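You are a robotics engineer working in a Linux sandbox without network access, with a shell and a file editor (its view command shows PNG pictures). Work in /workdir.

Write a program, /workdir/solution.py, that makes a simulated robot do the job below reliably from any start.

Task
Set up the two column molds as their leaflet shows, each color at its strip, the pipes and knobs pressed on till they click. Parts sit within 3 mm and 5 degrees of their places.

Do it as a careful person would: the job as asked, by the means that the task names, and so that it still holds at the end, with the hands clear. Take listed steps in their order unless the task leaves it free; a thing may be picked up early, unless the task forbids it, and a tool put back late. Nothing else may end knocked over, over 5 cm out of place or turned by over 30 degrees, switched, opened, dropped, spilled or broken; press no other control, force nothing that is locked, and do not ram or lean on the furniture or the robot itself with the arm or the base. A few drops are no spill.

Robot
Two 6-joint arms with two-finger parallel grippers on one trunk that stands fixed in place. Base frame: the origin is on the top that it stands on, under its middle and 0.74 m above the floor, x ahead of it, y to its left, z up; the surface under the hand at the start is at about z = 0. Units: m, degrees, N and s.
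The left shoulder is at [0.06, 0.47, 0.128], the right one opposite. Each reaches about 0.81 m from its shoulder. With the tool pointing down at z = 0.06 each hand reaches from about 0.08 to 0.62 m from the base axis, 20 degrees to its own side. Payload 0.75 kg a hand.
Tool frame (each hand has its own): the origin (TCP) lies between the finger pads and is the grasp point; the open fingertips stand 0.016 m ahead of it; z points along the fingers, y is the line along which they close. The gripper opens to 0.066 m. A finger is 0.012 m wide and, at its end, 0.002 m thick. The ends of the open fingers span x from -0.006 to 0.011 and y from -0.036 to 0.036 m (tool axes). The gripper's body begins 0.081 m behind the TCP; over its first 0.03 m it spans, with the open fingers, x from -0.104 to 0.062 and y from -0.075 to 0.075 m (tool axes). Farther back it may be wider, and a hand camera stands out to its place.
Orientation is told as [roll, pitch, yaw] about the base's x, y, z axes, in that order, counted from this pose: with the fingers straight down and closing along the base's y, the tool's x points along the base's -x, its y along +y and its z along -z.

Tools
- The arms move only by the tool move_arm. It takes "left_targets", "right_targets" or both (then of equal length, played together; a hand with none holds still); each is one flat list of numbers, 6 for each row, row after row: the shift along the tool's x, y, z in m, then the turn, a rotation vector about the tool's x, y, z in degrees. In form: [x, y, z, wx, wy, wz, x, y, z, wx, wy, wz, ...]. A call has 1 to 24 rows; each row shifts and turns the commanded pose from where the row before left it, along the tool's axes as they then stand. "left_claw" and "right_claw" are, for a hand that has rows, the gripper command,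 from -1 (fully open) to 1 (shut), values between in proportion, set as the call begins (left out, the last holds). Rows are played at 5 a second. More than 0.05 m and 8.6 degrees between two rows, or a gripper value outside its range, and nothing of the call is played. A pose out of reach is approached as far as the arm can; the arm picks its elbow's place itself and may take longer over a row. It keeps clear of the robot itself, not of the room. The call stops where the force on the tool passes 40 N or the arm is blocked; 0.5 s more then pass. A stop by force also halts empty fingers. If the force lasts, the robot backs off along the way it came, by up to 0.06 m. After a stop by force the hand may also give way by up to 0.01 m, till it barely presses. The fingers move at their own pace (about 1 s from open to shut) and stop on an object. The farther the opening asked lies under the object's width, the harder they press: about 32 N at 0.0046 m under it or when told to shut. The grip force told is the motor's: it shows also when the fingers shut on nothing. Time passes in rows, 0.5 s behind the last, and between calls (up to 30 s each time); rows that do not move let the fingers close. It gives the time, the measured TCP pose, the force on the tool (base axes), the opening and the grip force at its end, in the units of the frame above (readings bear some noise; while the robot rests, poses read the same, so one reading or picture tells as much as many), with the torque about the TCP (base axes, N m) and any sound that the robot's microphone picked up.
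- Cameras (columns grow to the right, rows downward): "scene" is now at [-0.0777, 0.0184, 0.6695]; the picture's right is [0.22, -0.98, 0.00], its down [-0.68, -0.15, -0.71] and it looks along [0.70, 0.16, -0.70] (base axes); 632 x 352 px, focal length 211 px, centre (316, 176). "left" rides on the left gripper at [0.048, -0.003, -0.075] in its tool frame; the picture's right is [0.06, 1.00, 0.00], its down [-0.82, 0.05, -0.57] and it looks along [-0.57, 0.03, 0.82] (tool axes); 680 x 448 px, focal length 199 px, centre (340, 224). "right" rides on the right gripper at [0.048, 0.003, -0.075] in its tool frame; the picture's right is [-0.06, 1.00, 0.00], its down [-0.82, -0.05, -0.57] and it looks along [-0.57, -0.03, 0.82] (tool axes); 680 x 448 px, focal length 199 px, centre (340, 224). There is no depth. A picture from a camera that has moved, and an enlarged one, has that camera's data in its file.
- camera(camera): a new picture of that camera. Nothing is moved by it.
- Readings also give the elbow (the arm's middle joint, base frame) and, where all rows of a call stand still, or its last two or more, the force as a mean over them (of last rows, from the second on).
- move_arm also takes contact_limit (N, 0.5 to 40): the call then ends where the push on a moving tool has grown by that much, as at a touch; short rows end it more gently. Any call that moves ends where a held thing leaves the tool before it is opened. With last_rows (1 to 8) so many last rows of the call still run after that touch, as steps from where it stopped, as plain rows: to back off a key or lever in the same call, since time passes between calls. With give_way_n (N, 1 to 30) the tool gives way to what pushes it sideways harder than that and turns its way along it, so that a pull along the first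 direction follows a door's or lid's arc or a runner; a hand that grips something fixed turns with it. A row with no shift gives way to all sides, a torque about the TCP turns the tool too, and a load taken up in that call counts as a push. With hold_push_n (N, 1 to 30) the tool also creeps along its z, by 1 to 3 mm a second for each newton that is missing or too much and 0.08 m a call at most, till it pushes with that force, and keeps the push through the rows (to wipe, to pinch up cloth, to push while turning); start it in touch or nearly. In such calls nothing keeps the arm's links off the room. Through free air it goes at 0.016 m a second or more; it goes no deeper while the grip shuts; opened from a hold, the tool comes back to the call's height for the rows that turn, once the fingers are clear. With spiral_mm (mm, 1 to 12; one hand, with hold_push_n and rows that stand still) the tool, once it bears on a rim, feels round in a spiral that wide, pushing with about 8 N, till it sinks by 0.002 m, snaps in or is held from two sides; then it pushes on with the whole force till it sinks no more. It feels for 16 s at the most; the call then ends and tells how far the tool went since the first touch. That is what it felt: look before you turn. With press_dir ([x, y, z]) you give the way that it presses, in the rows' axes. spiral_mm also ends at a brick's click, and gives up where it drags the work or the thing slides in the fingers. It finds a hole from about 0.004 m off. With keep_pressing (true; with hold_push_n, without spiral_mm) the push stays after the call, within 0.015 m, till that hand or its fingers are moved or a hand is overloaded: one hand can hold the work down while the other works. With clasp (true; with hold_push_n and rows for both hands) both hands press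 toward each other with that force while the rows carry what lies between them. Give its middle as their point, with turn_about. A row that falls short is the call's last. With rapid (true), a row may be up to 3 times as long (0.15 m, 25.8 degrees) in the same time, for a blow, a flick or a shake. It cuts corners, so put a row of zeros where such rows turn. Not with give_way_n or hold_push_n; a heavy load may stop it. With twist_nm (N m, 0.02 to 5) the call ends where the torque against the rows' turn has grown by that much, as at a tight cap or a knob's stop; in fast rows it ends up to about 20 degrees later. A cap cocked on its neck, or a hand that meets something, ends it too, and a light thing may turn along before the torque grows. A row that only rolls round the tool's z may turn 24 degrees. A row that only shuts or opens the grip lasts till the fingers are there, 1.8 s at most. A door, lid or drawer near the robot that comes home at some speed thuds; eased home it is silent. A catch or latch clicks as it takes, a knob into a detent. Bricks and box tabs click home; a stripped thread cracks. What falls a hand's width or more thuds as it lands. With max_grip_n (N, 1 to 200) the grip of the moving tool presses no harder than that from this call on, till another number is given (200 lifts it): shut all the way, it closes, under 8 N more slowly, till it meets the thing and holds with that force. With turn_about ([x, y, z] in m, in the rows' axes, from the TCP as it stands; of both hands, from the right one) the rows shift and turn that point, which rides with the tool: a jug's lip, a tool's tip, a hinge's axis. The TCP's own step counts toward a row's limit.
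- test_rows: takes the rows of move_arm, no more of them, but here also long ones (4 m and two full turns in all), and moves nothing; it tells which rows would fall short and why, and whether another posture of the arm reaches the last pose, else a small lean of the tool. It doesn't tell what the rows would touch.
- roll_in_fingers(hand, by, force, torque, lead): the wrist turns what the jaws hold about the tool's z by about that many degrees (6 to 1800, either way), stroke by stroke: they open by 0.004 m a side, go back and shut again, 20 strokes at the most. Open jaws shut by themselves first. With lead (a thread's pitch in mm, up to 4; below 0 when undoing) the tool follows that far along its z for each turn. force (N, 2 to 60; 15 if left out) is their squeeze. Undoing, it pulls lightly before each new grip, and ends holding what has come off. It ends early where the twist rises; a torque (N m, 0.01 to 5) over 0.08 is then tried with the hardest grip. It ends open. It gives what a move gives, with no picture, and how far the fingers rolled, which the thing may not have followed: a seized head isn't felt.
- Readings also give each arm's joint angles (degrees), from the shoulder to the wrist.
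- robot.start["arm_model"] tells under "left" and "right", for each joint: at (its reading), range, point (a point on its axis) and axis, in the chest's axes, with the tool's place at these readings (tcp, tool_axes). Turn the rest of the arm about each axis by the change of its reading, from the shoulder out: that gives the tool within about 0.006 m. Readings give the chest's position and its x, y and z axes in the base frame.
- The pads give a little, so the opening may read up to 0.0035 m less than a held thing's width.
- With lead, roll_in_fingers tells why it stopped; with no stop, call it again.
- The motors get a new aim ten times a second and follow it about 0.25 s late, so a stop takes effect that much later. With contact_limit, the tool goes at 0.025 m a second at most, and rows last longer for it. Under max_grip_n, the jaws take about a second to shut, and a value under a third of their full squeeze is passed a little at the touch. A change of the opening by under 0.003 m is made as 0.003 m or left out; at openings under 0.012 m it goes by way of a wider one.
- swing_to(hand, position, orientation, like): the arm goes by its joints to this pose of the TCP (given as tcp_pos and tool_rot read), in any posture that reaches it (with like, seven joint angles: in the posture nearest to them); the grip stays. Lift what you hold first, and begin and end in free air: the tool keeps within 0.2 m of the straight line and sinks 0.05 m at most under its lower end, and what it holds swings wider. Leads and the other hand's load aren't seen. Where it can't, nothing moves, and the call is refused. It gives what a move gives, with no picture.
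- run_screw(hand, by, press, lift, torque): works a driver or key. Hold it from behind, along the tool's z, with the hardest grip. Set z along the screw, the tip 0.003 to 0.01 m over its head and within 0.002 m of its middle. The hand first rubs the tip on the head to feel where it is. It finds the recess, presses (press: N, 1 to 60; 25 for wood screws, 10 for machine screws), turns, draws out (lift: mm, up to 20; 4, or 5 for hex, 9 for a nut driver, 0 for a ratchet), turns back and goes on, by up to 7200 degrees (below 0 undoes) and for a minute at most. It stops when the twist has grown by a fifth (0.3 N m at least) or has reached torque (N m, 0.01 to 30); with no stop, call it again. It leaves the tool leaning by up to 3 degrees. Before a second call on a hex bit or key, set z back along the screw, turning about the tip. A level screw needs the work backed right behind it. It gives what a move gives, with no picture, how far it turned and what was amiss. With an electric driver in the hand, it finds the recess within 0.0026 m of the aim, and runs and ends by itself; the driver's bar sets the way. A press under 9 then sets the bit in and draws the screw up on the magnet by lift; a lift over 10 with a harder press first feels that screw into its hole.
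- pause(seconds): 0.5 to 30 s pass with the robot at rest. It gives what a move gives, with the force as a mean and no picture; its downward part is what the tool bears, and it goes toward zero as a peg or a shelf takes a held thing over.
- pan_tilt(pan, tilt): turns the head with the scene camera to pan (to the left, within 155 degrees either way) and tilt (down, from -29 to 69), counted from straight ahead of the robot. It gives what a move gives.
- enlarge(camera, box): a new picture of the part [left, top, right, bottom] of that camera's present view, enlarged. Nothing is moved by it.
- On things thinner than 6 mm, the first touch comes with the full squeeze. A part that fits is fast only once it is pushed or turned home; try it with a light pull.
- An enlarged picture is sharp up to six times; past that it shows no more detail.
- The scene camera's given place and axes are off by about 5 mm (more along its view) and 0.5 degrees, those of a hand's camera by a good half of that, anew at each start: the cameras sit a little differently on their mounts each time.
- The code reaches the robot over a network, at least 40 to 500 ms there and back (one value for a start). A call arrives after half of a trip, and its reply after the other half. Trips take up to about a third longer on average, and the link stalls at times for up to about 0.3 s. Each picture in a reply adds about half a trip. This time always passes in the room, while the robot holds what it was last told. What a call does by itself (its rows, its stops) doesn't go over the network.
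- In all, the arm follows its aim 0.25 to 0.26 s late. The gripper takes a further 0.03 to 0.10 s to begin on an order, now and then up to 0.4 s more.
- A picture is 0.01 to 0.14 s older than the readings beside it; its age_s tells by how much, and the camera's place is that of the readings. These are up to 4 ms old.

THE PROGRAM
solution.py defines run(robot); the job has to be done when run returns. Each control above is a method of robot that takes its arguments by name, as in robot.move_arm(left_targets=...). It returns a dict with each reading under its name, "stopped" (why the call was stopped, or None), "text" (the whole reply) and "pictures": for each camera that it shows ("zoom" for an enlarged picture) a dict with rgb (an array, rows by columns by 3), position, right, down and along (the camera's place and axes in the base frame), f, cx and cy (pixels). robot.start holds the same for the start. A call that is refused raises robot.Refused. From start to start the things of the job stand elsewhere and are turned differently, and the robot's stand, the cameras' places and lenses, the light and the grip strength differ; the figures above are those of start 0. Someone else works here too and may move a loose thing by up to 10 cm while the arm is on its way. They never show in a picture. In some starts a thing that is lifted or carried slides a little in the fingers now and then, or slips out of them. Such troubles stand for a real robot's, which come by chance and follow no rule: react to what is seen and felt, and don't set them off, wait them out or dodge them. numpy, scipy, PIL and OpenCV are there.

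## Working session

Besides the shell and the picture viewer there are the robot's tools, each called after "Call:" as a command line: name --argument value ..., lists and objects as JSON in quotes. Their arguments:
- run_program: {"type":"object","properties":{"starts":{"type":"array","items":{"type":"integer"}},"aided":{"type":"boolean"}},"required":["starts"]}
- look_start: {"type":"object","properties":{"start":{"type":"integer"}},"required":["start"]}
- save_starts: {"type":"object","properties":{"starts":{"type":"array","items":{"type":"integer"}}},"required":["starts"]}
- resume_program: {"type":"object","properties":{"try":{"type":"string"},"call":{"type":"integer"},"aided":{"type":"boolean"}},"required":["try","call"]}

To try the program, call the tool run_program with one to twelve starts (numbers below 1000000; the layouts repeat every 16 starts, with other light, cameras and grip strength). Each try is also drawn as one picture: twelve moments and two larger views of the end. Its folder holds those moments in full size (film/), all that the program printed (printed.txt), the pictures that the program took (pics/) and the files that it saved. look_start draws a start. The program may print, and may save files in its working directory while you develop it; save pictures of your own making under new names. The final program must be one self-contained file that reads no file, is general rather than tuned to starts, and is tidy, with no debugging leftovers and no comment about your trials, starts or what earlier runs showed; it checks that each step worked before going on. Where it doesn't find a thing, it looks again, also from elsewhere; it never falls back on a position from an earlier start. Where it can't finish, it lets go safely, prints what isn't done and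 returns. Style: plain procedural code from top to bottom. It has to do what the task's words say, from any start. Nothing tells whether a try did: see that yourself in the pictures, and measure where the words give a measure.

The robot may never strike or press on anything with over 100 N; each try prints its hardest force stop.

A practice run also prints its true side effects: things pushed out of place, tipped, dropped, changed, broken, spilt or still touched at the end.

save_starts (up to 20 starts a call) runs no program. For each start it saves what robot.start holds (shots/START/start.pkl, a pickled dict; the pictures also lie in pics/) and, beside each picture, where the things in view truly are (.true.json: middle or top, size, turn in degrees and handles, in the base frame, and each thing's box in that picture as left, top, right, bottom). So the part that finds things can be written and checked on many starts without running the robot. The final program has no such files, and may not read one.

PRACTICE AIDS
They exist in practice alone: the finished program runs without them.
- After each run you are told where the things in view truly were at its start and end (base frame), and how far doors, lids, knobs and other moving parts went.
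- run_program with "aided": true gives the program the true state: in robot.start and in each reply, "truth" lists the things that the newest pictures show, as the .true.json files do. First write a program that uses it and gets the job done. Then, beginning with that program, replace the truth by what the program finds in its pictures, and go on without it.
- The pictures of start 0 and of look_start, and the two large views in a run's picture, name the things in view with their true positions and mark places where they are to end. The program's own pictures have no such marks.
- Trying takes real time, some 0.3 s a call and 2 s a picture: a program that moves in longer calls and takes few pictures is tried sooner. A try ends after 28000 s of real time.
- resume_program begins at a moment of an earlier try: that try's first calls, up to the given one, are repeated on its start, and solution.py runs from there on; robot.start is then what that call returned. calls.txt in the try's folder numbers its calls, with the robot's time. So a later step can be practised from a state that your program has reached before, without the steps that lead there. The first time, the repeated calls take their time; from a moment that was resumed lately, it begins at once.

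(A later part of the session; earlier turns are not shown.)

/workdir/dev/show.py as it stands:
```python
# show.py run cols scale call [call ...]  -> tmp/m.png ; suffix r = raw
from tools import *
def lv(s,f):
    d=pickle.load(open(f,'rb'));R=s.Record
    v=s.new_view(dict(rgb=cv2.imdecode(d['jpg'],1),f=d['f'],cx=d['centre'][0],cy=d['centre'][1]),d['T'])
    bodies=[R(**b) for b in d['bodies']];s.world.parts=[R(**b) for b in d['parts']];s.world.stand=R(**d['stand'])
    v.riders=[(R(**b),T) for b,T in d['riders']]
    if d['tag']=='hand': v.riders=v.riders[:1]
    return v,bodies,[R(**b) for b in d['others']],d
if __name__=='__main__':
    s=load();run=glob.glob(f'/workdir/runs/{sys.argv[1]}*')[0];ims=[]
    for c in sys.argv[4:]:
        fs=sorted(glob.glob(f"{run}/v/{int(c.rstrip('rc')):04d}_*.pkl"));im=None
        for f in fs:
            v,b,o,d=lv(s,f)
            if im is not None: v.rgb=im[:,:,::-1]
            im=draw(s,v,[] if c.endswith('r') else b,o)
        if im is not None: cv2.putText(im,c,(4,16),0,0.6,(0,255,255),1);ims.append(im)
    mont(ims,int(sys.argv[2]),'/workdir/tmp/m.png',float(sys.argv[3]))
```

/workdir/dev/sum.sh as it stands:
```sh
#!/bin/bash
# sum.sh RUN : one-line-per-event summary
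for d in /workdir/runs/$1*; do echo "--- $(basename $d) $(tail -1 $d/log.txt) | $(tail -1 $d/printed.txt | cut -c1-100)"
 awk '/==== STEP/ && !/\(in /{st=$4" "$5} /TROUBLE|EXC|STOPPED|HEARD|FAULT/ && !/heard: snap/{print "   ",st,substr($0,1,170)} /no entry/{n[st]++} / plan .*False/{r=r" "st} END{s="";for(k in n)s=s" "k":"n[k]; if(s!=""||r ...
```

Call:
run_program --starts '[96,97,98,99,100,101,102,103,104,105,106,107]'

```text
start 96: the program ran to its end; ended at 601 s after 395 calls; force stops 0; side effects: none; picture: runs/031_start96/film.png
truly, at the start (base frame, m): pipe end cup middle [0.311, 0.25, 0.012], turned 103.0 degrees; pink flower screen middle [0.512, 0.382, 0.071], turned 28.0 degrees; pipe end cup middle [0.229, -0.046, 0.012], turned 151.0 degrees; blue star screen middle [0.243, 0.098, 0.071], turned -139.0 degrees; wooden guide bar middle [0.479, 0.126, 0.008], turned -76.0 degrees; clear mold pipe middle [0.415, 0.265, 0.025], turned -173.0 degrees; pink pull knob middle [0.198, 0.163, 0.01], turned -142.0 degrees; clear mold pipe middle [0.4, -0.091, 0.025], turned -161.0 degrees; blue pull knob middle [0.28, 0.035, 0.01], turned -100.0 degrees; column mold stand middle [0.365, 0.1, 0.011], turned -90.0 degrees; heart block middle [0.375, -0.2, 0.014], turned -93.0 degrees; letter n block middle [0.305, -0.2, 0.014], turned -94.0 degrees; letter o block middle [0.375, -0.255, 0.014], turned -87.0 degrees; letter p block middle [0.305, -0.255, 0.014], turned -85.0 degrees; column mold leaflet middle [0.629, 0.1, 0.133], turned -90.0 degrees; red clamp nut middle [0.27, -0.35, 0.007], turned 0.0 degrees
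truly, at the end (base frame, m): pipe end cup middle [0.365, 0.145, 0.024], turned 106.0 degrees; pink flower screen middle [0.365, 0.146, 0.089], turned 1.0 degrees; pipe end cup middle [0.364, 0.054, 0.024], turned -109.0 degrees; blue star screen middle [0.363, 0.054, 0.089], turned -104.0 degrees; wooden guide bar middle [0.364, 0.099, 0.121], turned -91.0 degrees; clear mold pipe middle [0.365, 0.145, 0.068], turned 29.0 degrees; pink pull knob middle [0.365, 0.146, 0.158], turned -114.0 degrees; clear mold pipe middle [0.364, 0.054, 0.068], turned 40.0 degrees; blue pull knob middle [0.363, 0.054, 0.158], turned 12.0 degrees; embosser bed middle [0.365, -0.39, 0.022], turned -90.0 degrees; clamp frame middle [0.47, -0.39, 0.005], turned -90.0 degrees; embosser leaflet middle [0.629, -0.39, 0.133], turned -90.0 degrees; red clamp nut middle [0.27, -0.43, 0.007], turned 0.0 degrees; red clamp nut middle [0.27, -0.35, 0.007], turned 0.0 degrees; letter o block middle [0.375, -0.255, 0.014], turned -87.0 degrees; letter p block middle [0.305, -0.255, 0.014], turned -85.0 degrees
Trouble: it was not where it had been seen
Trouble: it slipped out of the fingers
Both molds are set up.

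start 97: the program ran to its end; ended at 491 s after 365 calls; force stops 0; side effects: none; picture: runs/031_start97/film.png
truly, at the start (base frame, m): pipe end cup middle [0.479, 0.298, 0.012], turned -164.0 degrees; pink flower screen middle [0.375, 0.285, 0.071], turned 75.0 degrees; pipe end cup middle [0.144, -0.029, 0.012], turned 69.0 degrees; blue star screen middle [0.245, -0.068, 0.071], turned -174.0 degrees; wooden guide bar middle [0.413, 0.232, 0.008], turned 179.0 degrees; clear mold pipe middle [0.476, 0.158, 0.025], turned 135.0 degrees; pink pull knob middle [0.264, 0.114, 0.01], turned 93.0 degrees; clear mold pipe middle [0.366, -0.117, 0.025], turned -59.0 degrees; blue pull knob middle [0.269, 0.173, 0.01], turned 60.0 degrees; embosser bed middle [0.365, -0.39, 0.022], turned -90.0 degrees; clamp frame middle [0.47, -0.39, 0.005], turned -90.0 degrees; red clamp nut middle [0.27, -0.43, 0.007], turned 0.0 degrees; red clamp nut middle [0.27, -0.35, 0.007], turned 0.0 degrees; embosser leaflet middle [0.629, -0.39, 0.133], turned -90.0 degrees; letter o block middle [0.375, -0.255, 0.014], turned -87.0 degrees; letter p block middle [0.305, -0.255, 0.014], turned -85.0 degrees
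truly, at the end (base frame, m): pipe end cup middle [0.366, 0.146, 0.024], turned 125.0 degrees; pink flower screen middle [0.367, 0.146, 0.089], turned 60.0 degrees; pipe end cup middle [0.364, 0.055, 0.024], turned 90.0 degrees; blue star screen middle [0.364, 0.055, 0.089], turned -131.0 degrees; wooden guide bar middle [0.365, 0.1, 0.121], turned -91.0 degrees; clear mold pipe middle [0.364, 0.055, 0.068], turned 26.0 degrees; pink pull knob middle [0.367, 0.146, 0.158], turned -145.0 degrees; clear mold pipe middle [0.366, 0.146, 0.068], turned 165.0 degrees; blue pull knob middle [0.364, 0.055, 0.158], turned 82.0 degrees; embosser bed middle [0.365, -0.39, 0.022], turned -90.0 degrees; red clamp nut middle [0.27, -0.43, 0.007], turned 0.0 degrees; clamp frame middle [0.47, -0.39, 0.005], turned -90.0 degrees; embosser leaflet middle [0.629, -0.39, 0.133], turned -90.0 degrees; red clamp nut middle [0.27, -0.35, 0.007], turned 0.0 degrees; letter o block middle [0.375, -0.255, 0.014], turned -87.0 degrees; letter p block middle [0.305, -0.255, 0.014], turned -85.0 degrees
Trouble: it slipped out of the fingers
Both molds are set up.

start 98: the program ran to its end; ended at 496 s after 362 calls; force stops 0; side effects: none; picture: runs/031_start98/film.png
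truly, at the start (base frame, m): pipe end cup middle [0.166, 0.183, 0.012], turned -35.0 degrees; pink flower screen middle [0.366, 0.272, 0.071], turned 143.0 degrees; pipe end cup middle [0.329, -0.047, 0.012], turned -17.0 degrees; blue star screen middle [0.168, -0.016, 0.071], turned -137.0 degrees; wooden guide bar middle [0.481, 0.136, 0.008], turned -101.0 degrees; clear mold pipe middle [0.484, 0.372, 0.025], turned 89.0 degrees; pink pull knob middle [0.219, 0.266, 0.01], turned -23.0 degrees; clear mold pipe middle [0.436, -0.089, 0.025], turned 19.0 degrees; blue pull knob middle [0.243, 0.031, 0.01], turned -36.0 degrees; column mold stand middle [0.365, 0.1, 0.011], turned -90.0 degrees; letter n block middle [0.305, -0.2, 0.014], turned -94.0 degrees; heart block middle [0.375, -0.2, 0.014], turned -93.0 degrees; letter p block middle [0.305, -0.255, 0.014], turned -85.0 degrees; letter o block middle [0.375, -0.255, 0.014], turned -87.0 degrees; red clamp nut middle [0.27, -0.35, 0.007], turned 0.0 degrees; column mold leaflet middle [0.621, 0.103, 0.133], turned -90.0 degrees
truly, at the end (base frame, m): pipe end cup middle [0.366, 0.145, 0.024], turned -19.0 degrees; pink flower screen middle [0.366, 0.145, 0.089], turned 125.0 degrees; pipe end cup middle [0.365, 0.053, 0.024], turned 3.0 degrees; blue star screen middle [0.366, 0.053, 0.089], turned -97.0 degrees; wooden guide bar middle [0.367, 0.099, 0.121], turned 90.0 degrees; clear mold pipe middle [0.366, 0.145, 0.068], turned 30.0 degrees; pink pull knob middle [0.366, 0.145, 0.158], turned -5.0 degrees; clear mold pipe middle [0.365, 0.053, 0.068], turned -69.0 degrees; blue pull knob middle [0.366, 0.053, 0.158], turned -18.0 degrees; embosser bed middle [0.365, -0.39, 0.022], turned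 -90.0 degrees; red clamp nut middle [0.27, -0.43, 0.007], turned 0.0 degrees; clamp frame middle [0.47, -0.39, 0.005], turned -90.0 degrees; embosser leaflet middle [0.629, -0.39, 0.133], turned -90.0 degrees; red clamp nut middle [0.27, -0.35, 0.007], turned 0.0 degrees; letter o block middle [0.375, -0.255, 0.014], turned -87.0 degrees; letter p block middle [0.305, -0.255, 0.014], turned -85.0 degrees
Trouble: it was not where it had been seen
Both molds are set up.

start 99: the program ran to its end; ended at 608 s after 423 calls; force stops 0; side effects: none; picture: runs/031_start99/film.png
truly, at the start (base frame, m): pipe end cup middle [0.263, 0.26, 0.012], turned 31.0 degrees; pink flower screen middle [0.157, 0.079, 0.071], turned 159.0 degrees; pipe end cup middle [0.316, -0.134, 0.012], turned -166.0 degrees; blue star screen middle [0.472, 0.059, 0.071], turned -143.0 degrees; wooden guide bar middle [0.336, 0.376, 0.008], turned 23.0 degrees; clear mold pipe middle [0.476, 0.278, 0.05], turned -89.0 degrees; pink pull knob middle [0.27, 0.165, 0.01], turned -66.0 degrees; clear mold pipe middle [0.427, -0.105, 0.025], turned 128.0 degrees; blue pull knob middle [0.193, -0.03, 0.01], turned -110.0 degrees; column mold stand middle [0.365, 0.1, 0.011], turned -90.0 degrees; letter n block middle [0.305, -0.2, 0.014], turned -94.0 degrees; heart block middle [0.375, -0.2, 0.014], turned -93.0 degrees; letter p block middle [0.305, -0.255, 0.014], turned -85.0 degrees; letter o block middle [0.375, -0.255, 0.014], turned -87.0 degrees; column mold leaflet middle [0.62, 0.085, 0.133], turned -91.0 degrees; red clamp nut middle [0.27, -0.35, 0.007], turned 0.0 degrees
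truly, at the end (base frame, m): pipe end cup middle [0.365, 0.054, 0.024], turned 27.0 degrees; pink flower screen middle [0.365, 0.145, 0.089], turned -171.0 degrees; pipe end cup middle [0.365, 0.145, 0.024], turned 57.0 degrees; blue star screen middle [0.366, 0.054, 0.089], turned -129.0 degrees; wooden guide bar middle [0.366, 0.099, 0.121], turned -89.0 degrees; clear mold pipe middle [0.365, 0.145, 0.068], turned 39.0 degrees; pink pull knob middle [0.365, 0.145, 0.158], turned 27.0 degrees; clear mold pipe middle [0.365, 0.054, 0.068], turned -128.0 degrees; blue pull knob middle [0.366, 0.054, 0.158], turned -70.0 degrees; embosser bed middle [0.365, -0.39, 0.022], turned -90.0 degrees; red clamp nut middle [0.27, -0.43, 0.007], turned 0.0 degrees; clamp frame middle [0.47, -0.39, 0.005], turned -90.0 degrees; embosser leaflet middle [0.629, -0.39, 0.133], turned -90.0 degrees; red clamp nut middle [0.27, -0.35, 0.007], turned 0.0 degrees; letter o block middle [0.375, -0.255, 0.014], turned -87.0 degrees; letter p block middle [0.305, -0.255, 0.014], turned -85.0 degrees
Trouble: it slipped out of the fingers
Trouble: it was not where it had been seen
Both molds are set up.

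start 100: the program ran to its end; ended at 570 s after 420 calls; force stops 0; side effects: none; picture: runs/031_start100/film.png
truly, at the start (base frame, m): pipe end cup middle [0.484, 0.176, 0.012], turned 180.0 degrees; pink flower screen middle [0.332, 0.253, 0.071], turned -62.0 degrees; pipe end cup middle [0.268, -0.061, 0.012], turned 151.0 degrees; blue star screen middle [0.375, -0.042, 0.071], turned 117.0 degrees; wooden guide bar middle [0.47, 0.052, 0.008], turned -105.0 degrees; clear mold pipe middle [0.467, 0.288, 0.025], turned 155.0 degrees; pink pull knob middle [0.276, 0.108, 0.01], turned 78.0 degrees; clear mold pipe middle [0.466, -0.182, 0.025], turned -98.0 degrees; blue pull knob middle [0.194, 0.119, 0.01], turned -136.0 degrees; heart block middle [0.375, -0.2, 0.014], turned -93.0 degrees; letter n block middle [0.305, -0.2, 0.014], turned -94.0 degrees; column mold stand middle [0.365, 0.1, 0.011], turned -90.0 degrees; letter o block middle [0.375, -0.255, 0.014], turned -87.0 degrees; letter p block middle [0.305, -0.255, 0.014], turned -85.0 degrees; column mold leaflet middle [0.629, 0.1, 0.133], turned -90.0 degrees; red clamp nut middle [0.27, -0.35, 0.007], turned 0.0 degrees
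truly, at the end (base frame, m): pipe end cup middle [0.365, 0.145, 0.024], turned -77.0 degrees; pink flower screen middle [0.366, 0.145, 0.089], turned -78.0 degrees; pipe end cup middle [0.365, 0.053, 0.024], turned -178.0 degrees; blue star screen middle [0.365, 0.053, 0.089], turned 179.0 degrees; wooden guide bar middle [0.366, 0.099, 0.121], turned 90.0 degrees; clear mold pipe middle [0.365, 0.053, 0.068], turned -157.0 degrees; pink pull knob middle [0.366, 0.145, 0.158], turned -116.0 degrees; clear mold pipe middle [0.365, 0.145, 0.068], turned -3.0 degrees; blue pull knob middle [0.365, 0.053, 0.158], turned -114.0 degrees; embosser bed middle [0.365, -0.39, 0.022], turned -90.0 degrees; clamp frame middle [0.47, -0.39, 0.005], turned -90.0 degrees; embosser leaflet middle [0.629, -0.39, 0.133], turned -90.0 degrees; red clamp nut middle [0.27, -0.43, 0.007], turned 0.0 degrees; red clamp nut middle [0.27, -0.35, 0.007], turned 0.0 degrees; letter o block middle [0.375, -0.255, 0.014], turned -87.0 degrees; letter p block middle [0.305, -0.255, 0.014], turned -85.0 degrees
Trouble: it is not seen to sit in its place
Both molds are set up.

start 101: the program ran to its end; ended at 424 s after 326 calls; force stops 0; side effects: none; picture: runs/031_start101/film.png
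truly, at the start (base frame, m): pipe end cup middle [0.335, 0.248, 0.012], turned -157.0 degrees; pink flower screen middle [0.266, 0.149, 0.071], turned -15.0 degrees; pipe end cup middle [0.26, -0.125, 0.012], turned -130.0 degrees; blue star screen middle [0.125, 0.113, 0.071], turned 162.0 degrees; wooden guide bar middle [0.471, 0.107, 0.008], turned 71.0 degrees; clear mold pipe middle [0.46, 0.33, 0.025], turned 178.0 degrees; pink pull knob middle [0.266, 0.068, 0.01], turned -2.0 degrees; clear mold pipe middle [0.377, -0.08, 0.025], turned -8.0 degrees; blue pull knob middle [0.199, -0.034, 0.01], turned 166.0 degrees; column mold stand middle [0.365, 0.1, 0.011], turned -90.0 degrees; letter n block middle [0.305, -0.2, 0.014], turned -94.0 degrees; heart block middle [0.375, -0.2, 0.014], turned -93.0 degrees; letter p block middle [0.305, -0.255, 0.014], turned -85.0 degrees; letter o block middle [0.375, -0.255, 0.014], turned -87.0 degrees; column mold leaflet middle [0.629, 0.1, 0.133], turned -90.0 degrees; red clamp nut middle [0.27, -0.35, 0.007], turned 0.0 degrees
truly, at the end (base frame, m): pipe end cup middle [0.366, 0.054, 0.024], turned -155.0 degrees; pink flower screen middle [0.365, 0.146, 0.089], turned 0.0 degrees; pipe end cup middle [0.365, 0.146, 0.024], turned 50.0 degrees; blue star screen middle [0.366, 0.055, 0.089], turned -165.0 degrees; wooden guide bar middle [0.366, 0.1, 0.121], turned 91.0 degrees; clear mold pipe middle [0.365, 0.146, 0.068], turned 31.0 degrees; pink pull knob middle [0.365, 0.146, 0.158], turned 115.0 degrees; clear mold pipe middle [0.366, 0.054, 0.068], turned -134.0 degrees; blue pull knob middle [0.366, 0.055, 0.158], turned -159.0 degrees; embosser bed middle [0.365, -0.39, 0.022], turned -90.0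 degrees; red clamp nut middle [0.27, -0.43, 0.007], turned 0.0 degrees; clamp frame middle [0.47, -0.39, 0.005], turned -90.0 degrees; embosser leaflet middle [0.629, -0.39, 0.133], turned -90.0 degrees; red clamp nut middle [0.27, -0.35, 0.007], turned 0.0 degrees; letter o block middle [0.375, -0.255, 0.014], turned -87.0 degrees; letter p block middle [0.305, -0.255, 0.014], turned -85.0 degrees
Both molds are set up.

start 102: the program ran to its end; ended at 634 s after 452 calls; force stops 0; side effects: none; picture: runs/031_start102/film.png
truly, at the start (base frame, m): pipe end cup middle [0.304, 0.255, 0.012], turned 173.0 degrees; pink flower screen middle [0.165, -0.026, 0.071], turned -154.0 degrees; pipe end cup middle [0.398, 0.242, 0.012], turned -148.0 degrees; blue star screen middle [0.374, -0.053, 0.071], turned 68.0 degrees; wooden guide bar middle [0.456, 0.081, 0.008], turned -81.0 degrees; clear mold pipe middle [0.478, 0.226, 0.025], turned -1.0 degrees; pink pull knob middle [0.212, 0.058, 0.01], turned 138.0 degrees; clear mold pipe middle [0.451, -0.153, 0.025], turned -126.0 degrees; blue pull knob middle [0.258, -0.036, 0.01], turned 59.0 degrees; column mold stand middle [0.365, 0.1, 0.011], turned -90.0 degrees; heart block middle [0.375, -0.2, 0.014], turned -93.0 degrees; letter n block middle [0.305, -0.2, 0.014], turned -94.0 degrees; letter o block middle [0.375, -0.255, 0.014], turned -87.0 degrees; letter p block middle [0.305, -0.255, 0.014], turned -85.0 degrees; column mold leaflet middle [0.629, 0.1, 0.133], turned -90.0 degrees; red clamp nut middle [0.27, -0.35, 0.007], turned 0.0 degrees
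truly, at the end (base frame, m): pipe end cup middle [0.365, 0.147, 0.024], turned -172.0 degrees; pink flower screen middle [0.365, 0.148, 0.089], turned -124.0 degrees; pipe end cup middle [0.364, 0.055, 0.024], turned -164.0 degrees; blue star screen middle [0.364, 0.056, 0.089], turned 140.0 degrees; wooden guide bar middle [0.364, 0.101, 0.121], turned -91.0 degrees; clear mold pipe middle [0.364, 0.055, 0.068], turned 30.0 degrees; pink pull knob middle [0.365, 0.148, 0.158], turned 158.0 degrees; clear mold pipe middle [0.365, 0.147, 0.068], turned 69.0 degrees; blue pull knob middle [0.364, 0.056, 0.158], turned -61.0 degrees; embosser bed middle [0.365, -0.39, 0.022], turned -90.0 degrees; red clamp nut middle [0.27, -0.43, 0.007], turned 0.0 degrees; clamp frame middle [0.47, -0.39, 0.005], turned -90.0 degrees; embosser leaflet middle [0.629, -0.39, 0.133], turned -90.0 degrees; red clamp nut middle [0.27, -0.35, 0.007], turned 0.0 degrees; letter o block middle [0.375, -0.255, 0.014], turned -87.0 degrees; letter p block middle [0.305, -0.255, 0.014], turned -85.0 degrees
Trouble: it was not where it had been seen
Trouble: it is not seen to sit in its place
Both molds are set up.

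start 103: the program ran to its end; ended at 669 s after 412 calls; force stops 0; side effects: none; picture: runs/031_start103/film.png
truly, at the start (base frame, m): pipe end cup middle [0.269, 0.26, 0.012], turned 95.0 degrees; pink flower screen middle [0.359, 0.281, 0.071], turned -129.0 degrees; pipe end cup middle [0.251, -0.058, 0.012], turned 6.0 degrees; blue star screen middle [0.405, -0.144, 0.071], turned 113.0 degrees; wooden guide bar middle [0.197, 0.097, 0.008], turned 104.0 degrees; clear mold pipe middle [0.472, 0.367, 0.025], turned -180.0 degrees; pink pull knob middle [0.123, 0.154, 0.01], turned -94.0 degrees; clear mold pipe middle [0.456, -0.034, 0.025], turned 35.0 degrees; blue pull knob middle [0.26, 0.099, 0.01], turned -67.0 degrees; embosser bed middle [0.365, -0.39, 0.022], turned -90.0 degrees; clamp frame middle [0.47, -0.39, 0.005], turned -90.0 degrees; red clamp nut middle [0.27, -0.43, 0.007], turned 0.0 degrees; red clamp nut middle [0.27, -0.35, 0.007], turned 0.0 degrees; embosser leaflet middle [0.629, -0.39, 0.133], turned -90.0 degrees; letter o block middle [0.375, -0.255, 0.014], turned -87.0 degrees; letter p block middle [0.305, -0.255, 0.014], turned -85.0 degrees
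truly, at the end (base frame, m): pipe end cup middle [0.366, 0.145, 0.024], turned 71.0 degrees; pink flower screen middle [0.366, 0.145, 0.089], turned -146.0 degrees; pipe end cup middle [0.365, 0.054, 0.024], turned 126.0 degrees; blue star screen middle [0.366, 0.054, 0.089], turned 49.0 degrees; wooden guide bar middle [0.366, 0.099, 0.121], turned 89.0 degrees; clear mold pipe middle [0.366, 0.145, 0.068], turned 37.0 degrees; pink pull knob middle [0.366, 0.145, 0.158], turned -65.0 degrees; clear mold pipe middle [0.365, 0.054, 0.068], turned 102.0 degrees; blue pull knob middle [0.366, 0.054, 0.158], turned 52.0 degrees; embosser bed middle [0.365, -0.39, 0.022], turned -90.0 degrees; red clamp nut middle [0.27, -0.43, 0.007], turned 0.0 degrees; clamp frame middle [0.47, -0.39, 0.005], turned -90.0 degrees; embosser leaflet middle [0.629, -0.39, 0.133], turned -90.0 degrees; red clamp nut middle [0.27, -0.35, 0.007], turned 0.0 degrees; letter o block middle [0.375, -0.255, 0.014], turned -87.0 degrees; letter p block middle [0.305, -0.255, 0.014], turned -85.0 degrees
Trouble: it was not where it had been seen
Trouble: it slipped out of the fingers
Both molds are set up.

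start 104: the program ran to its end; ended at 1206 s after 941 calls; force stops 0; side effects: none; picture: runs/031_start104/film.png
truly, at the start (base frame, m): pipe end cup middle [0.176, 0.191, 0.012], turned 40.0 degrees; pink flower screen middle [0.363, 0.452, 0.071], turned -8.0 degrees; pipe end cup middle [0.315, 0.039, 0.012], turned 76.0 degrees; blue star screen middle [0.441, -0.07, 0.071], turned 156.0 degrees; wooden guide bar middle [0.234, 0.375, 0.008], turned -8.0 degrees; clear mold pipe middle [0.472, 0.312, 0.025], turned 75.0 degrees; pink pull knob middle [0.209, 0.298, 0.01], turned 170.0 degrees; clear mold pipe middle [0.434, 0.05, 0.025], turned -178.0 degrees; blue pull knob middle [0.202, 0.064, 0.01], turned -165.0 degrees; embosser bed middle [0.365, -0.29, 0.022], turned -90.0 degrees; red clamp nut middle [0.27, -0.33, 0.007], turned 0.0 degrees; clamp frame middle [0.47, -0.29, 0.005], turned -90.0 degrees; embosser leaflet middle [0.629, -0.29, 0.133], turned -90.0 degrees; red clamp nut middle [0.27, -0.25, 0.007], turned 0.0 degrees; column mold stand middle [0.365, 0.2, 0.011], turned -90.0 degrees; letter o block middle [0.375, -0.155, 0.014], turned -87.0 degrees
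truly, at the end (base frame, m): pipe end cup middle [0.366, 0.246, 0.024], turned 72.0 degrees; pink flower screen middle [0.366, 0.245, 0.09], turned -39.0 degrees; pipe end cup middle [0.377, 0.166, 0.046], turned 136.0 degrees; blue star screen middle [0.344, 0.126, 0.076], turned -52.0 degrees; wooden guide bar middle [0.366, 0.199, 0.116], turned -88.0 degrees; clear mold pipe middle [0.366, 0.246, 0.068], turned 38.0 degrees; pink pull knob middle [0.209, 0.298, 0.01], turned 170.0 degrees; clear mold pipe middle [0.347, 0.133, 0.047], turned -45.0 degrees; blue pull knob middle [0.202, 0.064, 0.01], turned -165.0 degrees; embosser bed middle [0.365, -0.29, 0.022], turned -90.0 degrees; red clamp nut middle [0.27, -0.33, 0.007], turned 0.0 degrees; embosser leaflet middle [0.629, -0.29, 0.133], turned -90.0 degrees; clamp frame middle [0.47, -0.29, 0.005], turned -90.0 degrees; red clamp nut middle [0.27, -0.25, 0.007], turned 0.0 degrees; column mold stand middle [0.365, 0.2, 0.011], turned -90.0 degrees; column mold leaflet middle [0.629, 0.2, 0.133], turned -90.0 degrees
Trouble: it was not where it had been seen
Trouble: it doesn't click
Trouble: no clear way for the arm
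Trouble: it doesn't click
Trouble: no clear way for the arm
Trouble: no clear way for the arm
Trouble: it is not seen to sit in its place
Trouble: it was not where it had been seen
Trouble: it was not where it had been seen
Trouble: it was not where it had been seen
Trouble: it was not where it had been seen
Trouble: it was not where it had been seen
Trouble: it was not where it had been seen
Trouble: it was not where it had been seen
Trouble: it can't be found
Trouble: it was not where it had been seen
Trouble: it can't be found
Trouble: it was not where it had been seen
Trouble: it can't be found
Trouble: it can't be found
Not done: bar, blue knob, pink knob

start 105: the program ran to its end; ended at 647 s after 381 calls; force stops 0; side effects: none; picture: runs/031_start105/film.png
truly, at the start (base frame, m): pipe end cup middle [0.233, 0.265, 0.012], turned 163.0 degrees; pink flower screen middle [0.202, 0.082, 0.071], turned 5.0 degrees; pipe end cup middle [0.209, -0.029, 0.012], turned 48.0 degrees; blue star screen middle [0.271, -0.124, 0.071], turned -146.0 degrees; wooden guide bar middle [0.417, 0.105, 0.008], turned -70.0 degrees; clear mold pipe middle [0.384, 0.266, 0.025], turned 17.0 degrees; pink pull knob middle [0.235, 0.173, 0.01], turned 92.0 degrees; clear mold pipe middle [0.397, -0.06, 0.025], turned 31.0 degrees; blue pull knob middle [0.115, -0.031, 0.01], turned 178.0 degrees; column mold stand middle [0.315, 0.1, 0.011], turned -90.0 degrees; heart block middle [0.325, -0.2, 0.014], turned -93.0 degrees; letter n block middle [0.255, -0.2, 0.014], turned -94.0 degrees; letter o block middle [0.325, -0.255, 0.014], turned -87.0 degrees; letter p block middle [0.255, -0.255, 0.014], turned -85.0 degrees; column mold leaflet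 middle [0.579, 0.1, 0.133], turned -90.0 degrees; red clamp nut middle [0.22, -0.35, 0.007], turned 0.0 degrees
truly, at the end (base frame, m): pipe end cup middle [0.315, 0.146, 0.024], turned 177.0 degrees; pink flower screen middle [0.315, 0.146, 0.089], turned 20.0 degrees; pipe end cup middle [0.315, 0.055, 0.024], turned 93.0 degrees; blue star screen middle [0.314, 0.055, 0.089], turned -148.0 degrees; wooden guide bar middle [0.315, 0.1, 0.121], turned -91.0 degrees; clear mold pipe middle [0.315, 0.055, 0.068], turned -133.0 degrees; pink pull knob middle [0.315, 0.146, 0.158], turned -135.0 degrees; clear mold pipe middle [0.315, 0.146, 0.068], turned 55.0 degrees; blue pull knob middle [0.314, 0.055, 0.158], turned 163.0 degrees; embosser leaflet middle [0.579, -0.39, 0.133], turned -90.0 degrees; embosser bed middle [0.315, -0.39, 0.022], turned -90.0 degrees; clamp frame middle [0.42, -0.39, 0.005], turned -90.0 degrees; red clamp nut middle [0.22, -0.43, 0.007], turned 0.0 degrees; red clamp nut middle [0.22, -0.35, 0.007], turned 0.0 degrees; letter o block middle [0.325, -0.255, 0.014], turned -87.0 degrees; letter p block middle [0.255, -0.255, 0.014], turned -85.0 degrees
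Trouble: it was not where it had been seen
Trouble: it slipped out of the fingers
Trouble: it is not seen to sit in its place
Both molds are set up.

start 106: the program ran to its end; ended at 548 s after 390 calls; force stops 0; side effects: none; picture: runs/031_start106/film.png
truly, at the start (base frame, m): pipe end cup middle [0.144, 0.187, 0.012], turned -7.0 degrees; pink flower screen middle [0.344, 0.246, 0.071], turned 22.0 degrees; pipe end cup middle [0.111, -0.055, 0.012], turned -112.0 degrees; blue star screen middle [0.299, -0.053, 0.071], turned 68.0 degrees; wooden guide bar middle [0.49, 0.095, 0.008], turned -96.0 degrees; clear mold pipe middle [0.457, 0.331, 0.025], turned -140.0 degrees; pink pull knob middle [0.266, 0.123, 0.01], turned 58.0 degrees; clear mold pipe middle [0.455, -0.124, 0.025], turned -159.0 degrees; blue pull knob middle [0.233, -0.017, 0.01], turned -69.0 degrees; heart block middle [0.375, -0.2, 0.014], turned -93.0 degrees; letter n block middle [0.305, -0.2, 0.014], turned -94.0 degrees; letter o block middle [0.375, -0.255, 0.014], turned -87.0 degrees; letter p block middle [0.305, -0.255, 0.014], turned -85.0 degrees; column mold stand middle [0.365, 0.1, 0.011], turned -90.0 degrees; red clamp nut middle [0.27, -0.35, 0.007], turned 0.0 degrees; embosser bed middle [0.365, -0.39, 0.022], turned -90.0 degrees
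truly, at the end (base frame, m): pipe end cup middle [0.365, 0.054, 0.024], turned 23.0 degrees; pink flower screen middle [0.366, 0.146, 0.089], turned 26.0 degrees; pipe end cup middle [0.366, 0.145, 0.024], turned -89.0 degrees; blue star screen middle [0.364, 0.054, 0.089], turned 100.0 degrees; wooden guide bar middle [0.365, 0.1, 0.121], turned 90.0 degrees; clear mold pipe middle [0.366, 0.145, 0.068], turned 43.0 degrees; pink pull knob middle [0.366, 0.146, 0.158], turned 118.0 degrees; clear mold pipe middle [0.365, 0.054, 0.068], turned -58.0 degrees; blue pull knob middle [0.364, 0.054, 0.158], turned -49.0 degrees; embosser bed middle [0.365, -0.39, 0.022], turned -90.0 degrees; red clamp nut middle [0.27, -0.43, 0.007], turned 0.0 degrees; clamp frame middle [0.47, -0.39, 0.005], turned -90.0 degrees; embosser leaflet middle [0.629, -0.39, 0.133], turned -90.0 degrees; red clamp nut middle [0.27, -0.35, 0.007], turned 0.0 degrees; letter o block middle [0.375, -0.255, 0.014], turned -87.0 degrees; letter p block middle [0.305, -0.255, 0.014], turned -85.0 degrees
Both molds are set up.

start 107: the program ran to its end; ended at 480 s after 359 calls; force stops 0; side effects: none; picture: runs/031_start107/film.png
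truly, at the start (base frame, m): pipe end cup middle [0.42, 0.271, 0.012], turned -66.0 degrees; pink flower screen middle [0.232, 0.253, 0.071], turned -67.0 degrees; pipe end cup middle [0.294, -0.076, 0.012], turned 158.0 degrees; blue star screen middle [0.182, -0.017, 0.071], turned 44.0 degrees; wooden guide bar middle [0.467, 0.074, 0.008], turned -73.0 degrees; clear mold pipe middle [0.525, 0.372, 0.025], turned 148.0 degrees; pink pull knob middle [0.267, 0.099, 0.01], turned -85.0 degrees; clear mold pipe middle [0.442, -0.076, 0.025], turned 160.0 degrees; blue pull knob middle [0.223, 0.129, 0.01], turned 130.0 degrees; heart block middle [0.375, -0.2, 0.014], turned -93.0 degrees; letter n block middle [0.305, -0.2, 0.014], turned -94.0 degrees; column mold stand middle [0.365, 0.1, 0.011], turned -90.0 degrees; letter o block middle [0.375, -0.255, 0.014], turned -87.0 degrees; letter p block middle [0.305, -0.255, 0.014], turned -85.0 degrees; column mold leaflet middle [0.63, 0.079, 0.133], turned -89.0 degrees; red clamp nut middle [0.27, -0.35, 0.007], turned 0.0 degrees
truly, at the end (base frame, m): pipe end cup middle [0.366, 0.146, 0.024], turned -78.0 degrees; pink flower screen middle [0.366, 0.145, 0.089], turned -68.0 degrees; pipe end cup middle [0.365, 0.054, 0.024], turned 22.0 degrees; blue star screen middle [0.365, 0.055, 0.089], turned 70.0 degrees; wooden guide bar middle [0.366, 0.099, 0.121], turned 89.0 degrees; clear mold pipe middle [0.366, 0.146, 0.068], turned 28.0 degrees; pink pull knob middle [0.366, 0.145, 0.158], turned 9.0 degrees; clear mold pipe middle [0.365, 0.054, 0.068], turned 29.0 degrees; blue pull knob middle [0.365, 0.055, 0.158], turned 134.0 degrees; embosser bed middle [0.365, -0.39, 0.022], turned -90.0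 degrees; clamp frame middle [0.47, -0.39, 0.005], turned -90.0 degrees; red clamp nut middle [0.27, -0.43, 0.007], turned 0.0 degrees; embosser leaflet middle [0.629, -0.39, 0.133], turned -90.0 degrees; red clamp nut middle [0.27, -0.35, 0.007], turned 0.0 degrees; letter o block middle [0.375, -0.255, 0.014], turned -87.0 degrees; letter p block middle [0.305, -0.255, 0.014], turned -85.0 degrees
Both molds are set up.
```

```bash
cd /workdir && dev/sum.sh 031 | cut -c1-130 | grep -v "not where" | head -60; grep -n "STEP" runs/031_start104/log.txt | cut -c1-80
```

```text
--- 031_start100 420 END clock 570.20 real 562 | Both molds are set up.
    (screen blue) 244 TROUBLE it is not seen to sit in its place
    misses (bar None):1 (screen blue):1 relays (pipe pink) (bar None)
--- 031_start101 326 END clock 424.40 real 429 | Both molds are set up.
--- 031_start102 452 END clock 634.30 real 611 | Both molds are set up.
    (screen blue) 292 TROUBLE it is not seen to sit in its place
    misses (pipe blue):4 relays (pipe pink) (bar None)
--- 031_start103 412 END clock 668.80 real 608 | Both molds are set up.
    (pipe blue) 140 STOPPED stopped in row 1 (right hand): the held thing left the tool; the commanded pose is now the measured on
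    (pipe blue) 140 TROUBLE it slipped out of the fingers
    misses relays (pipe blue)
--- 031_start104 941 END clock 1206.20 real 1134 | Not done: bar, blue knob, pink knob
    (pipe pink) 178 TROUBLE it doesn't click
    (pipe pink) 179 TROUBLE no clear way for the arm
    (pipe pink) 204 TROUBLE it doesn't click
    (pipe pink) 234 TROUBLE no clear way for the arm
    (pipe pink) 239 TROUBLE no clear way for the arm
    (bar None) 423 TROUBLE it is not seen to sit in its place
    (bar None) 685 TROUBLE it can't be found
    (bar None) 792 TROUBLE it can't be found
    (bar None) 879 TROUBLE it can't be found
    (bar None) 941 TROUBLE it can't be found
    misses (screen blue):2 relays (bar None) (bar None) (bar None) (bar None)
--- 031_start105 381 END clock 646.50 real 582 | Both molds are set up.
    (pipe pink) 170 STOPPED stopped in row 5 (left hand): the held thing left the tool; the commanded pose is now the measured one
    (pipe pink) 170 TROUBLE it slipped out of the fingers
    (screen blue) 242 TROUBLE it is not seen to sit in its place
--- 031_start106 390 END clock 547.80 real 531 | Both molds are set up.
    misses (pipe pink):1 (cup blue):1 relays (bar None)
--- 031_start107 359 END clock 479.90 real 474 | Both molds are set up.
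    misses (screen blue):1 relays (bar None)
--- 031_start96 395 END clock 601.30 real 557 | Both molds are set up.
    (pipe blue) 146 STOPPED stopped in row 9 (right hand): the held thing left the tool; the commanded pose is now the measured on
    (pipe blue) 146 TROUBLE it slipped out of the fingers
--- 031_start97 365 END clock 491.10 real 488 | Both molds are set up.
    (cup pink) 87 STOPPED stopped in row 9 (left hand): the held thing left the tool; the commanded pose is now the measured one
    (cup pink) 87 TROUBLE it slipped out of the fingers
    misses (cup pink):1 (cup blue):1 relays
--- 031_start98 362 END clock 496.30 real 488 | Both molds are set up.
--- 031_start99 423 END clock 608.00 real 577 | Both molds are set up.
    (cup blue) 49 STOPPED stopped in row 8 (right hand): the held thing left the tool; the commanded pose is now the measured one
    (cup blue) 49 TROUBLE it slipped out of the fingers
    misses (bar None):1 (knob pink):1 (cup pink):1 (pipe blue):1 relays
3:2 ==== STEP (cup blue) clock 3.90 real 2
80:57 ==== STEP (in cupblue) clock 86.80 real 115
95:70 ==== STEP (cup pink) clock 99.20 real 129
113:87 ==== STEP (in cuppink) clock 121.80 real 147
129:101 ==== STEP (pipe blue) clock 135.50 real 161
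148:120 ==== STEP (in pipeblue) clock 162.30 real 183
168:136 ==== STEP (pipe pink) clock 179.60 real 201
186:153 ==== STEP (in pipepink) clock 206.20 real 224
220:185 ==== STEP (in pipepink) clock 249.30 real 281
306:267 ==== STEP (in pipepink) clock 353.90 real 390
325:282 ==== STEP (screen blue) clock 369.60 real 409
345:302 ==== STEP (in screenblue) clock 401.60 real 431
400:349 ==== STEP (screen pink) clock 451.50 real 490
418:366 ==== STEP (in screenpink) clock 472.90 real 505
446:389 ==== STEP (bar None) clock 499.40 real 533
464:406 ==== STEP (in barNone) clock 521.00 real 550
```

```bash
cd /workdir && sed -n 148,325p runs/031_start104/log.txt | grep -vE "steer|glide|travel|follow" | cut -c1-175
```

```text
120 ==== STEP (in pipeblue) clock 162.30 real 183
121 sight [-0.030 0.033 0.010] [0.0 -1.0 0.1] ((stand 142 0.84) (cup 60 0.80) (cup 88 0.75))
121 in hand pipe [-0.01 -0.65 -0.11] [-0.21 0.25 -0.82] (0.88 0.79) 178 0.048
123 sight [-0.001 -0.013 -0.030] [0.499 0.170 -0.006] ((stand 154 0.85) (cup 69 0.87) (cup 97 0.79))
123 in hand pipe [-0.002 -0.191 -0.027] [-0.159 0.064 0.140] (0.80 0.75) 178 0.048
127 in hand pipe [0.056 0.045 0.402] [0.037 -0.579 0.289] (0.92 0.87) 178 0.048
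127 entry pipe 0 [0.89 0.37 0.23] [0.2 0.4 -4.9] [-1.6 4.8 -0.1]
129 lowered [0.00 0.63 0.82] [-1.0 2.4 3.9]
130   press 5 [0.579 -0.286 -0.007] [0.08 0.52 0.64] [0.1 0.3 8.5] False
131   press 10 [0.550 -0.191 -0.111] [0.124 0.317 0.337] [0.2 1.7 14.1] False
132 HEARD heard: snap
132   press 15 [0.63 -0.21 0.04] [0.54 0.84 -0.68] [-0.3 1.2 20.1] True
136 sight [-0.123 0.135 -0.005] [0.17 0.39 0.88] ((stand 201 0.92) (pipe 174 0.89) (cup 84 0.92) (cup 126 0.71))
136 placed pipe blue [-0.595 0.092 -0.011] 0.007 0.89
136 ==== STEP (pipe pink) clock 179.60 real 201
140 plan pipe pink left 60.00 1.28 True
143 look pipe [0.168 -0.049 -0.309] [-0.427 0.417 0.467] 0.82 211
145 look pipe [-0.113 0.033 -0.059] [0.37 0.28 0.77] 0.80 168
148 look pipe [-0.210 0.060 0.174] [-0.012 0.423 -0.346] 0.86 177
150 gripped 0.049 [0.227 0.305 -0.111] [1.1 -0.4 0.0]
152 in hand pipe [-0.019 0.056 -0.128] [-0.398 0.280 -0.330] (0.98 0.93) 181 0.049
153 ==== STEP (in pipepink) clock 206.20 real 224
154 sight [-0.184 0.242 0.389] [1.1 0.5 -0.9] ((stand 137 0.635) (pipe 94 0.70) (cup 92 0.78) (cup 28 0.86))
154 in hand pipe [-0.2 1.5 -1.2] [1.6 1.7 2.4] (0.90 0.90) 178 0.049
156 sight [-0.106 0.181 0.178] [-0.22 0.13 -0.64] ((stand 147 0.80) (pipe 106 0.78) (cup 99 0.74) (cup 42 0.90))
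156 in hand pipe [0.009 -0.215 0.058] [-0.200 -0.110 -0.292] (0.95 0.89) 180 0.049
161 in hand pipe [-0.1 -2.5 -0.4] [-1.1 0.5 -1.5] (0.84 0.89) 177 0.049
161 entry pipe 0 [0.9 -0.8 0.4] [-1.5 0.9 -3.3] [-2.9 0.0 9.1]
164 lowered [-7.9 -4.2 6.8] [-9.4 4.3 22.3]
165   press 5 [-0.8 1.9 -0.9] [-7.7 -4.2 6.6] [-5.9 1.0 13.2] False
166   press 10 [-0.6 1.5 -1.0] [-7.4 -3.7 6.3] [-4.0 0.2 16.9] False
167   press 15 [-0.7 1.1 -1.3] [-7.5 -3.5 6.1] [-6.2 1.9 23.4] False
168   press 20 [-0.7 1.0 -1.5] [-7.7 -3.5 5.9] [-6.6 1.8 25.9] False
169   press 25 [-0.3 1.1 -2.2] [-10.4 -4.2 2.7] [-8.0 0.6 27.3] False
170   press 30 [0.4 1.6 -3.4] [-16.1 -5.8 -7.5] [-9.4 -0.4 25.2] False
172 sight [-0.276 -0.134 0.084] [-0.4 1.0 -0.4] ((stand 139 0.683) (pipe 114 0.85) (cup 126 0.78) (cup 60 0.80))
172 in hand pipe [0.000 0.000 -0.000] [0.000 0.000 0.000] (0.447 0.458) 155 0.048
173   press 5 [0.4 1.7 -2.6] [-15.4 -5.8 -7.7] [-10.7 4.5 13.9] False
175 sight [-0.097 0.081 -0.014] [0.098 0.287 -0.160] ((stand 140 0.71) (pipe 120 0.87) (cup 124 0.73) (cup 61 0.75))
175 in hand pipe [-0.000 -0.000 -0.000] [0.000 -0.000 -0.000] (0.437 0.529) 157 0.048
176   press 5 [0.3 1.8 -2.5] [-15.2 -5.6 -7.5] [-12.6 3.3 12.3] False
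178 sight [-0.066 -0.047 0.014] [-0.021 0.136 -0.071] ((stand 139 0.75) (pipe 124 0.81) (cup 124 0.677) (cup 62 0.73))
178 in hand pipe [-0.000 0.000 -0.000] [-0.000 -0.000 0.000] (0.418 0.472) 159 0.048
178 TROUBLE it doesn't click
179 TROUBLE no clear way for the arm
185 ==== STEP (in pipepink) clock 249.30 real 281
186 sight [-0.094 0.306 0.517] [0.3 0.4 -1.0] ((stand 126 0.80) (pipe 96 0.71) (cup 92 0.96) (cup 48 0.77))
186 in hand pipe [-0.000 0.000 0.000] [-0.000 -0.000 0.000] (0.456 0.500) 174 0.048
188 sight [-0.356 -0.045 0.008] [-0.2 1.0 -0.7] ((stand 130 0.78) (pipe 107 0.73) (cup 99 0.89) (cup 56 0.73))
188 in hand pipe [-0.000 -0.000 -0.000] [-0.000 -0.000 0.000] (0.472 0.524) 185 0.048
191 in hand pipe [0.000 -0.000 -0.000] [0.000 0.000 -0.000] (0.535 0.523) 149 0.048
191 entry pipe 0 [-0.107 0.578 0.130] [0.1 0.4 -3.8] [-2.7 0.9 1.0]
193 lowered [-1.8 -0.1 -1.0] [-1.0 1.3 3.4]
194   press 5 [0.11 0.69 -0.11] [-1.8 -0.2 -1.3] [-1.2 1.2 7.4] False
195   press 10 [-0.138 0.479 -0.346] [-2.9 -1.6 -2.4] [0.8 -0.7 13.2] False
196   press 15 [-0.0 0.8 -1.6] [-8.2 -5.4 -7.6] [-3.7 -2.5 14.1] False
198 sight [-0.052 0.018 -0.125] [0.547 -0.059 -0.322] ((stand 139 0.78) (pipe 87 0.82) (cup 124 0.77) (cup 89 0.685))
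198 in hand pipe [0.002 -0.597 0.027] [-0.4 -0.1 -1.2] (0.563 0.536) 140 0.048
199   press 5 [0.4 0.5 -1.6] [-7.1 -4.8 -8.0] [-3.4 -1.4 8.2] False
201 sight [0.110 0.025 -0.073] [0.067 -0.444 0.061] ((stand 140 0.78) (pipe 87 0.78) (cup 124 0.71) (cup 89 0.78))
201 in hand pipe [0.000 -0.000 -0.000] [-0.000 -0.000 0.000] (0.531 0.468) 141 0.048
202   press 5 [0.3 0.6 -1.5] [-7.2 -5.0 -7.9] [-3.6 -0.3 9.7] False
204 sight [-0.155 -0.003 0.008] [-0.086 0.458 -0.236] ((stand 139 0.83) (pipe 88 0.78) (cup 124 0.76) (cup 89 0.71))
204 in hand pipe [-0.000 0.000 -0.000] [0.000 -0.000 0.000] (0.524 0.489) 141 0.048
204 TROUBLE it doesn't click
211 in hand pipe [-0.000 0.000 -0.000] [0.000 0.000 0.000] (0.479 0.470) 185 0.048
220 lost pipe grey 0.90 inf
221 search pipe grey [0.479 0.304 0.024] 89.90 0.491 0.491 -1.46
221 search pipe grey [0.474 0.293 0.025] 90.02 0.81 0.81 51.40
221 search pipe grey [0.485 0.314 0.025] 90.00 0.433 0.433 -10.94
221 search pipe grey [0.468 0.285 0.050] 0.003 0.346 0.346 -24.43
221 plan pipe pink left 60.00 1.57 True
224 look pipe [0.291 -0.090 0.067] [-0.7 -0.1 1.1] 0.81 211
226 look pipe [-0.211 0.065 -0.014] [0.09 0.76 0.34] 0.86 168
230 look pipe [-0.198 0.062 -0.161] [0.37 -0.30 -0.70] 0.86 177
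232 gripped 0.049 [0.464 -0.012 -0.229] [0.4 -1.3 -0.2]
234 in hand pipe [0.010 0.494 0.066] [-0.3 0.2 -1.4] (0.78 0.94) 180 0.048
234 TROUBLE no clear way for the arm
239 TROUBLE no clear way for the arm
244 in hand pipe [0.008 -0.045 0.053] [-0.100 -0.006 0.020] (0.99 0.94) 181 0.048
253 lost pipe grey 0.81 inf
254 search pipe grey [0.478 0.291 0.026] 90.41 0.72 0.72 33.88
254 search pipe grey [0.479 0.293 0.025] 90.02 0.84 0.84 55.01
254 search pipe grey [0.468 0.287 0.050] 0.001 0.406 0.406 -14.94
254 plan pipe pink left 52.50 1.67 True
257 look pipe [-0.104 0.033 -0.057] [-0.7 1.0 0.2] 0.87 157
259 look pipe [-0.050 0.016 -0.021] [-0.03 -0.59 0.83] 0.88 166
262 look pipe [-0.055 0.017 0.152] [-0.124 -0.123 -0.334] 0.90 172
264 gripped 0.048 [0.235 0.009 0.018] [0.73 0.49 0.87]
266 in hand pipe [-0.023 0.558 -0.120] [-0.1 0.1 0.9] (0.91 0.85) 173 0.048
267 ==== STEP (in pipepink) clock 353.90 real 390
268 sight [-0.275 0.257 0.270] [0.9 0.8 -0.5] ((stand 125 0.79) (pipe 99 0.72) (cup 88 0.659) (cup 42 0.79))
268 in hand pipe [0.05 -0.83 0.24] [-0.4 -0.6 -1.9] (0.91 0.84) 175 0.048
270 sight [-0.038 0.141 0.029] [0.102 -0.037 -0.444] ((stand 131 0.82) (pipe 109 0.74) (cup 97 0.619) (cup 54 0.72))
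270 in hand pipe [-0.043 0.046 -0.226] [0.015 0.211 -0.020] (0.86 0.81) 174 0.048
273 in hand pipe [0.107 0.045 0.561] [0.05 -0.71 0.24] (0.91 0.86) 171 0.048
273 entry pipe 0 [-0.263 0.583 -0.340] [-0.2 0.0 -4.3] [1.7 -0.1 1.3]
275 lowered [-0.68 -0.41 0.68] [-1.0 2.1 7.7]
276   press 5 [-0.420 0.560 0.001] [-0.65 -0.65 0.68] [-0.4 0.3 9.5] False
277   press 10 [-0.420 0.428 -0.023] [-0.57 -0.62 0.25] [2.7 -1.5 15.9] False
278 HEARD heard: snap
278   press 15 [-0.61 0.15 -0.21] [-0.29 -0.58 -0.76] [-0.8 0.2 19.6] True
282 sight [0.298 0.113 -0.153] [0.9 -1.1 0.7] ((stand 181 0.80) (pipe 138 0.75) (pipe 171 0.82) (cup 128 0.594) (cup 70 0.84))
282 placed pipe pink [0.79 0.35 -0.04] 0.011 0.82
282 ==== STEP (screen blue) clock 369.60 real 409
```

```bash
cd /workdir/dev && python3 show.py 031_start104 3 0.73 136r 156 161 172r 204r 282r; sed -n 186,200p ../runs/031_start104/log.txt | cut -c1-150
```

```text
153 ==== STEP (in pipepink) clock 206.20 real 224
154 sight [-0.184 0.242 0.389] [1.1 0.5 -0.9] ((stand 137 0.635) (pipe 94 0.70) (cup 92 0.78) (cup 28 0.86))
154 in hand pipe [-0.2 1.5 -1.2] [1.6 1.7 2.4] (0.90 0.90) 178 0.049
155   glide [-0.051 0.180 -0.230] [0.363 0.547 0.066]
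156 sight [-0.106 0.181 0.178] [-0.22 0.13 -0.64] ((stand 147 0.80) (pipe 106 0.78) (cup 99 0.74) (cup 42 0.90))
156 in hand pipe [0.009 -0.215 0.058] [-0.200 -0.110 -0.292] (0.95 0.89) 180 0.049
156   steer [-0.4 -1.1 -0.4] [2.2 0.4] 8.43
157   steer [-0.146 -0.028 -0.470] [-0.76 0.32] 5.26
158   steer [-0.055 0.117 -0.450] [-0.539 -0.514] 4.09
161 in hand pipe [-0.1 -2.5 -0.4] [-1.1 0.5 -1.5] (0.84 0.89) 177 0.049
161 entry pipe 0 [0.9 -0.8 0.4] [-1.5 0.9 -3.3] [-2.9 0.0 9.1]
162   glide [0.62 -0.63 0.05] [2.7 1.6 -8.6]
164 lowered [-7.9 -4.2 6.8] [-9.4 4.3 22.3]
165   press 5 [-0.8 1.9 -0.9] [-7.7 -4.2 6.6] [-5.9 1.0 13.2] False
166   press 10 [-0.6 1.5 -1.0] [-7.4 -3.7 6.3] [-4.0 0.2 16.9] FalseTraceback (most recent call last):
  File "/workdir/dev/show.py", line 17, in <module>
    im=draw(s,v,[] if c.endswith('r') else b,o)
  File "/workdir/dev/tools.py", line 14, in draw
    L,uv,n=s.visible_edges(v,b,[*bodies,*others]);U.append(uv)
           ~~~~~~~~~~~~~~~^^^^^^^^^^^^^^^^^^^^^^^
  File "/workdir/tmp/sol.py", line 478, in visible_edges
    edges = outline(body, eye, 4 * length(eye) / view.f)
  File "/workdir/tmp/sol.py", line 361, in outline
    if not any(part.placed and world.seats.get(part.seat) == y for part in world.parts):
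           ~~~^^^^^^^^^^^^^^^^^^^^^^^^^^^^^^^^^^^^^^^^^^^^^^^^^^^^^^^^^^^^^^^^^^^^^^^^^
  File "/workdir/tmp/sol.py", line 361, in <genexpr>
    if not any(part.placed and world.seats.get(part.seat) == y for part in world.parts):
                               ^^^^^^^^^^^
AttributeError: 'types.SimpleNamespace' object has no attribute 'seats'
```

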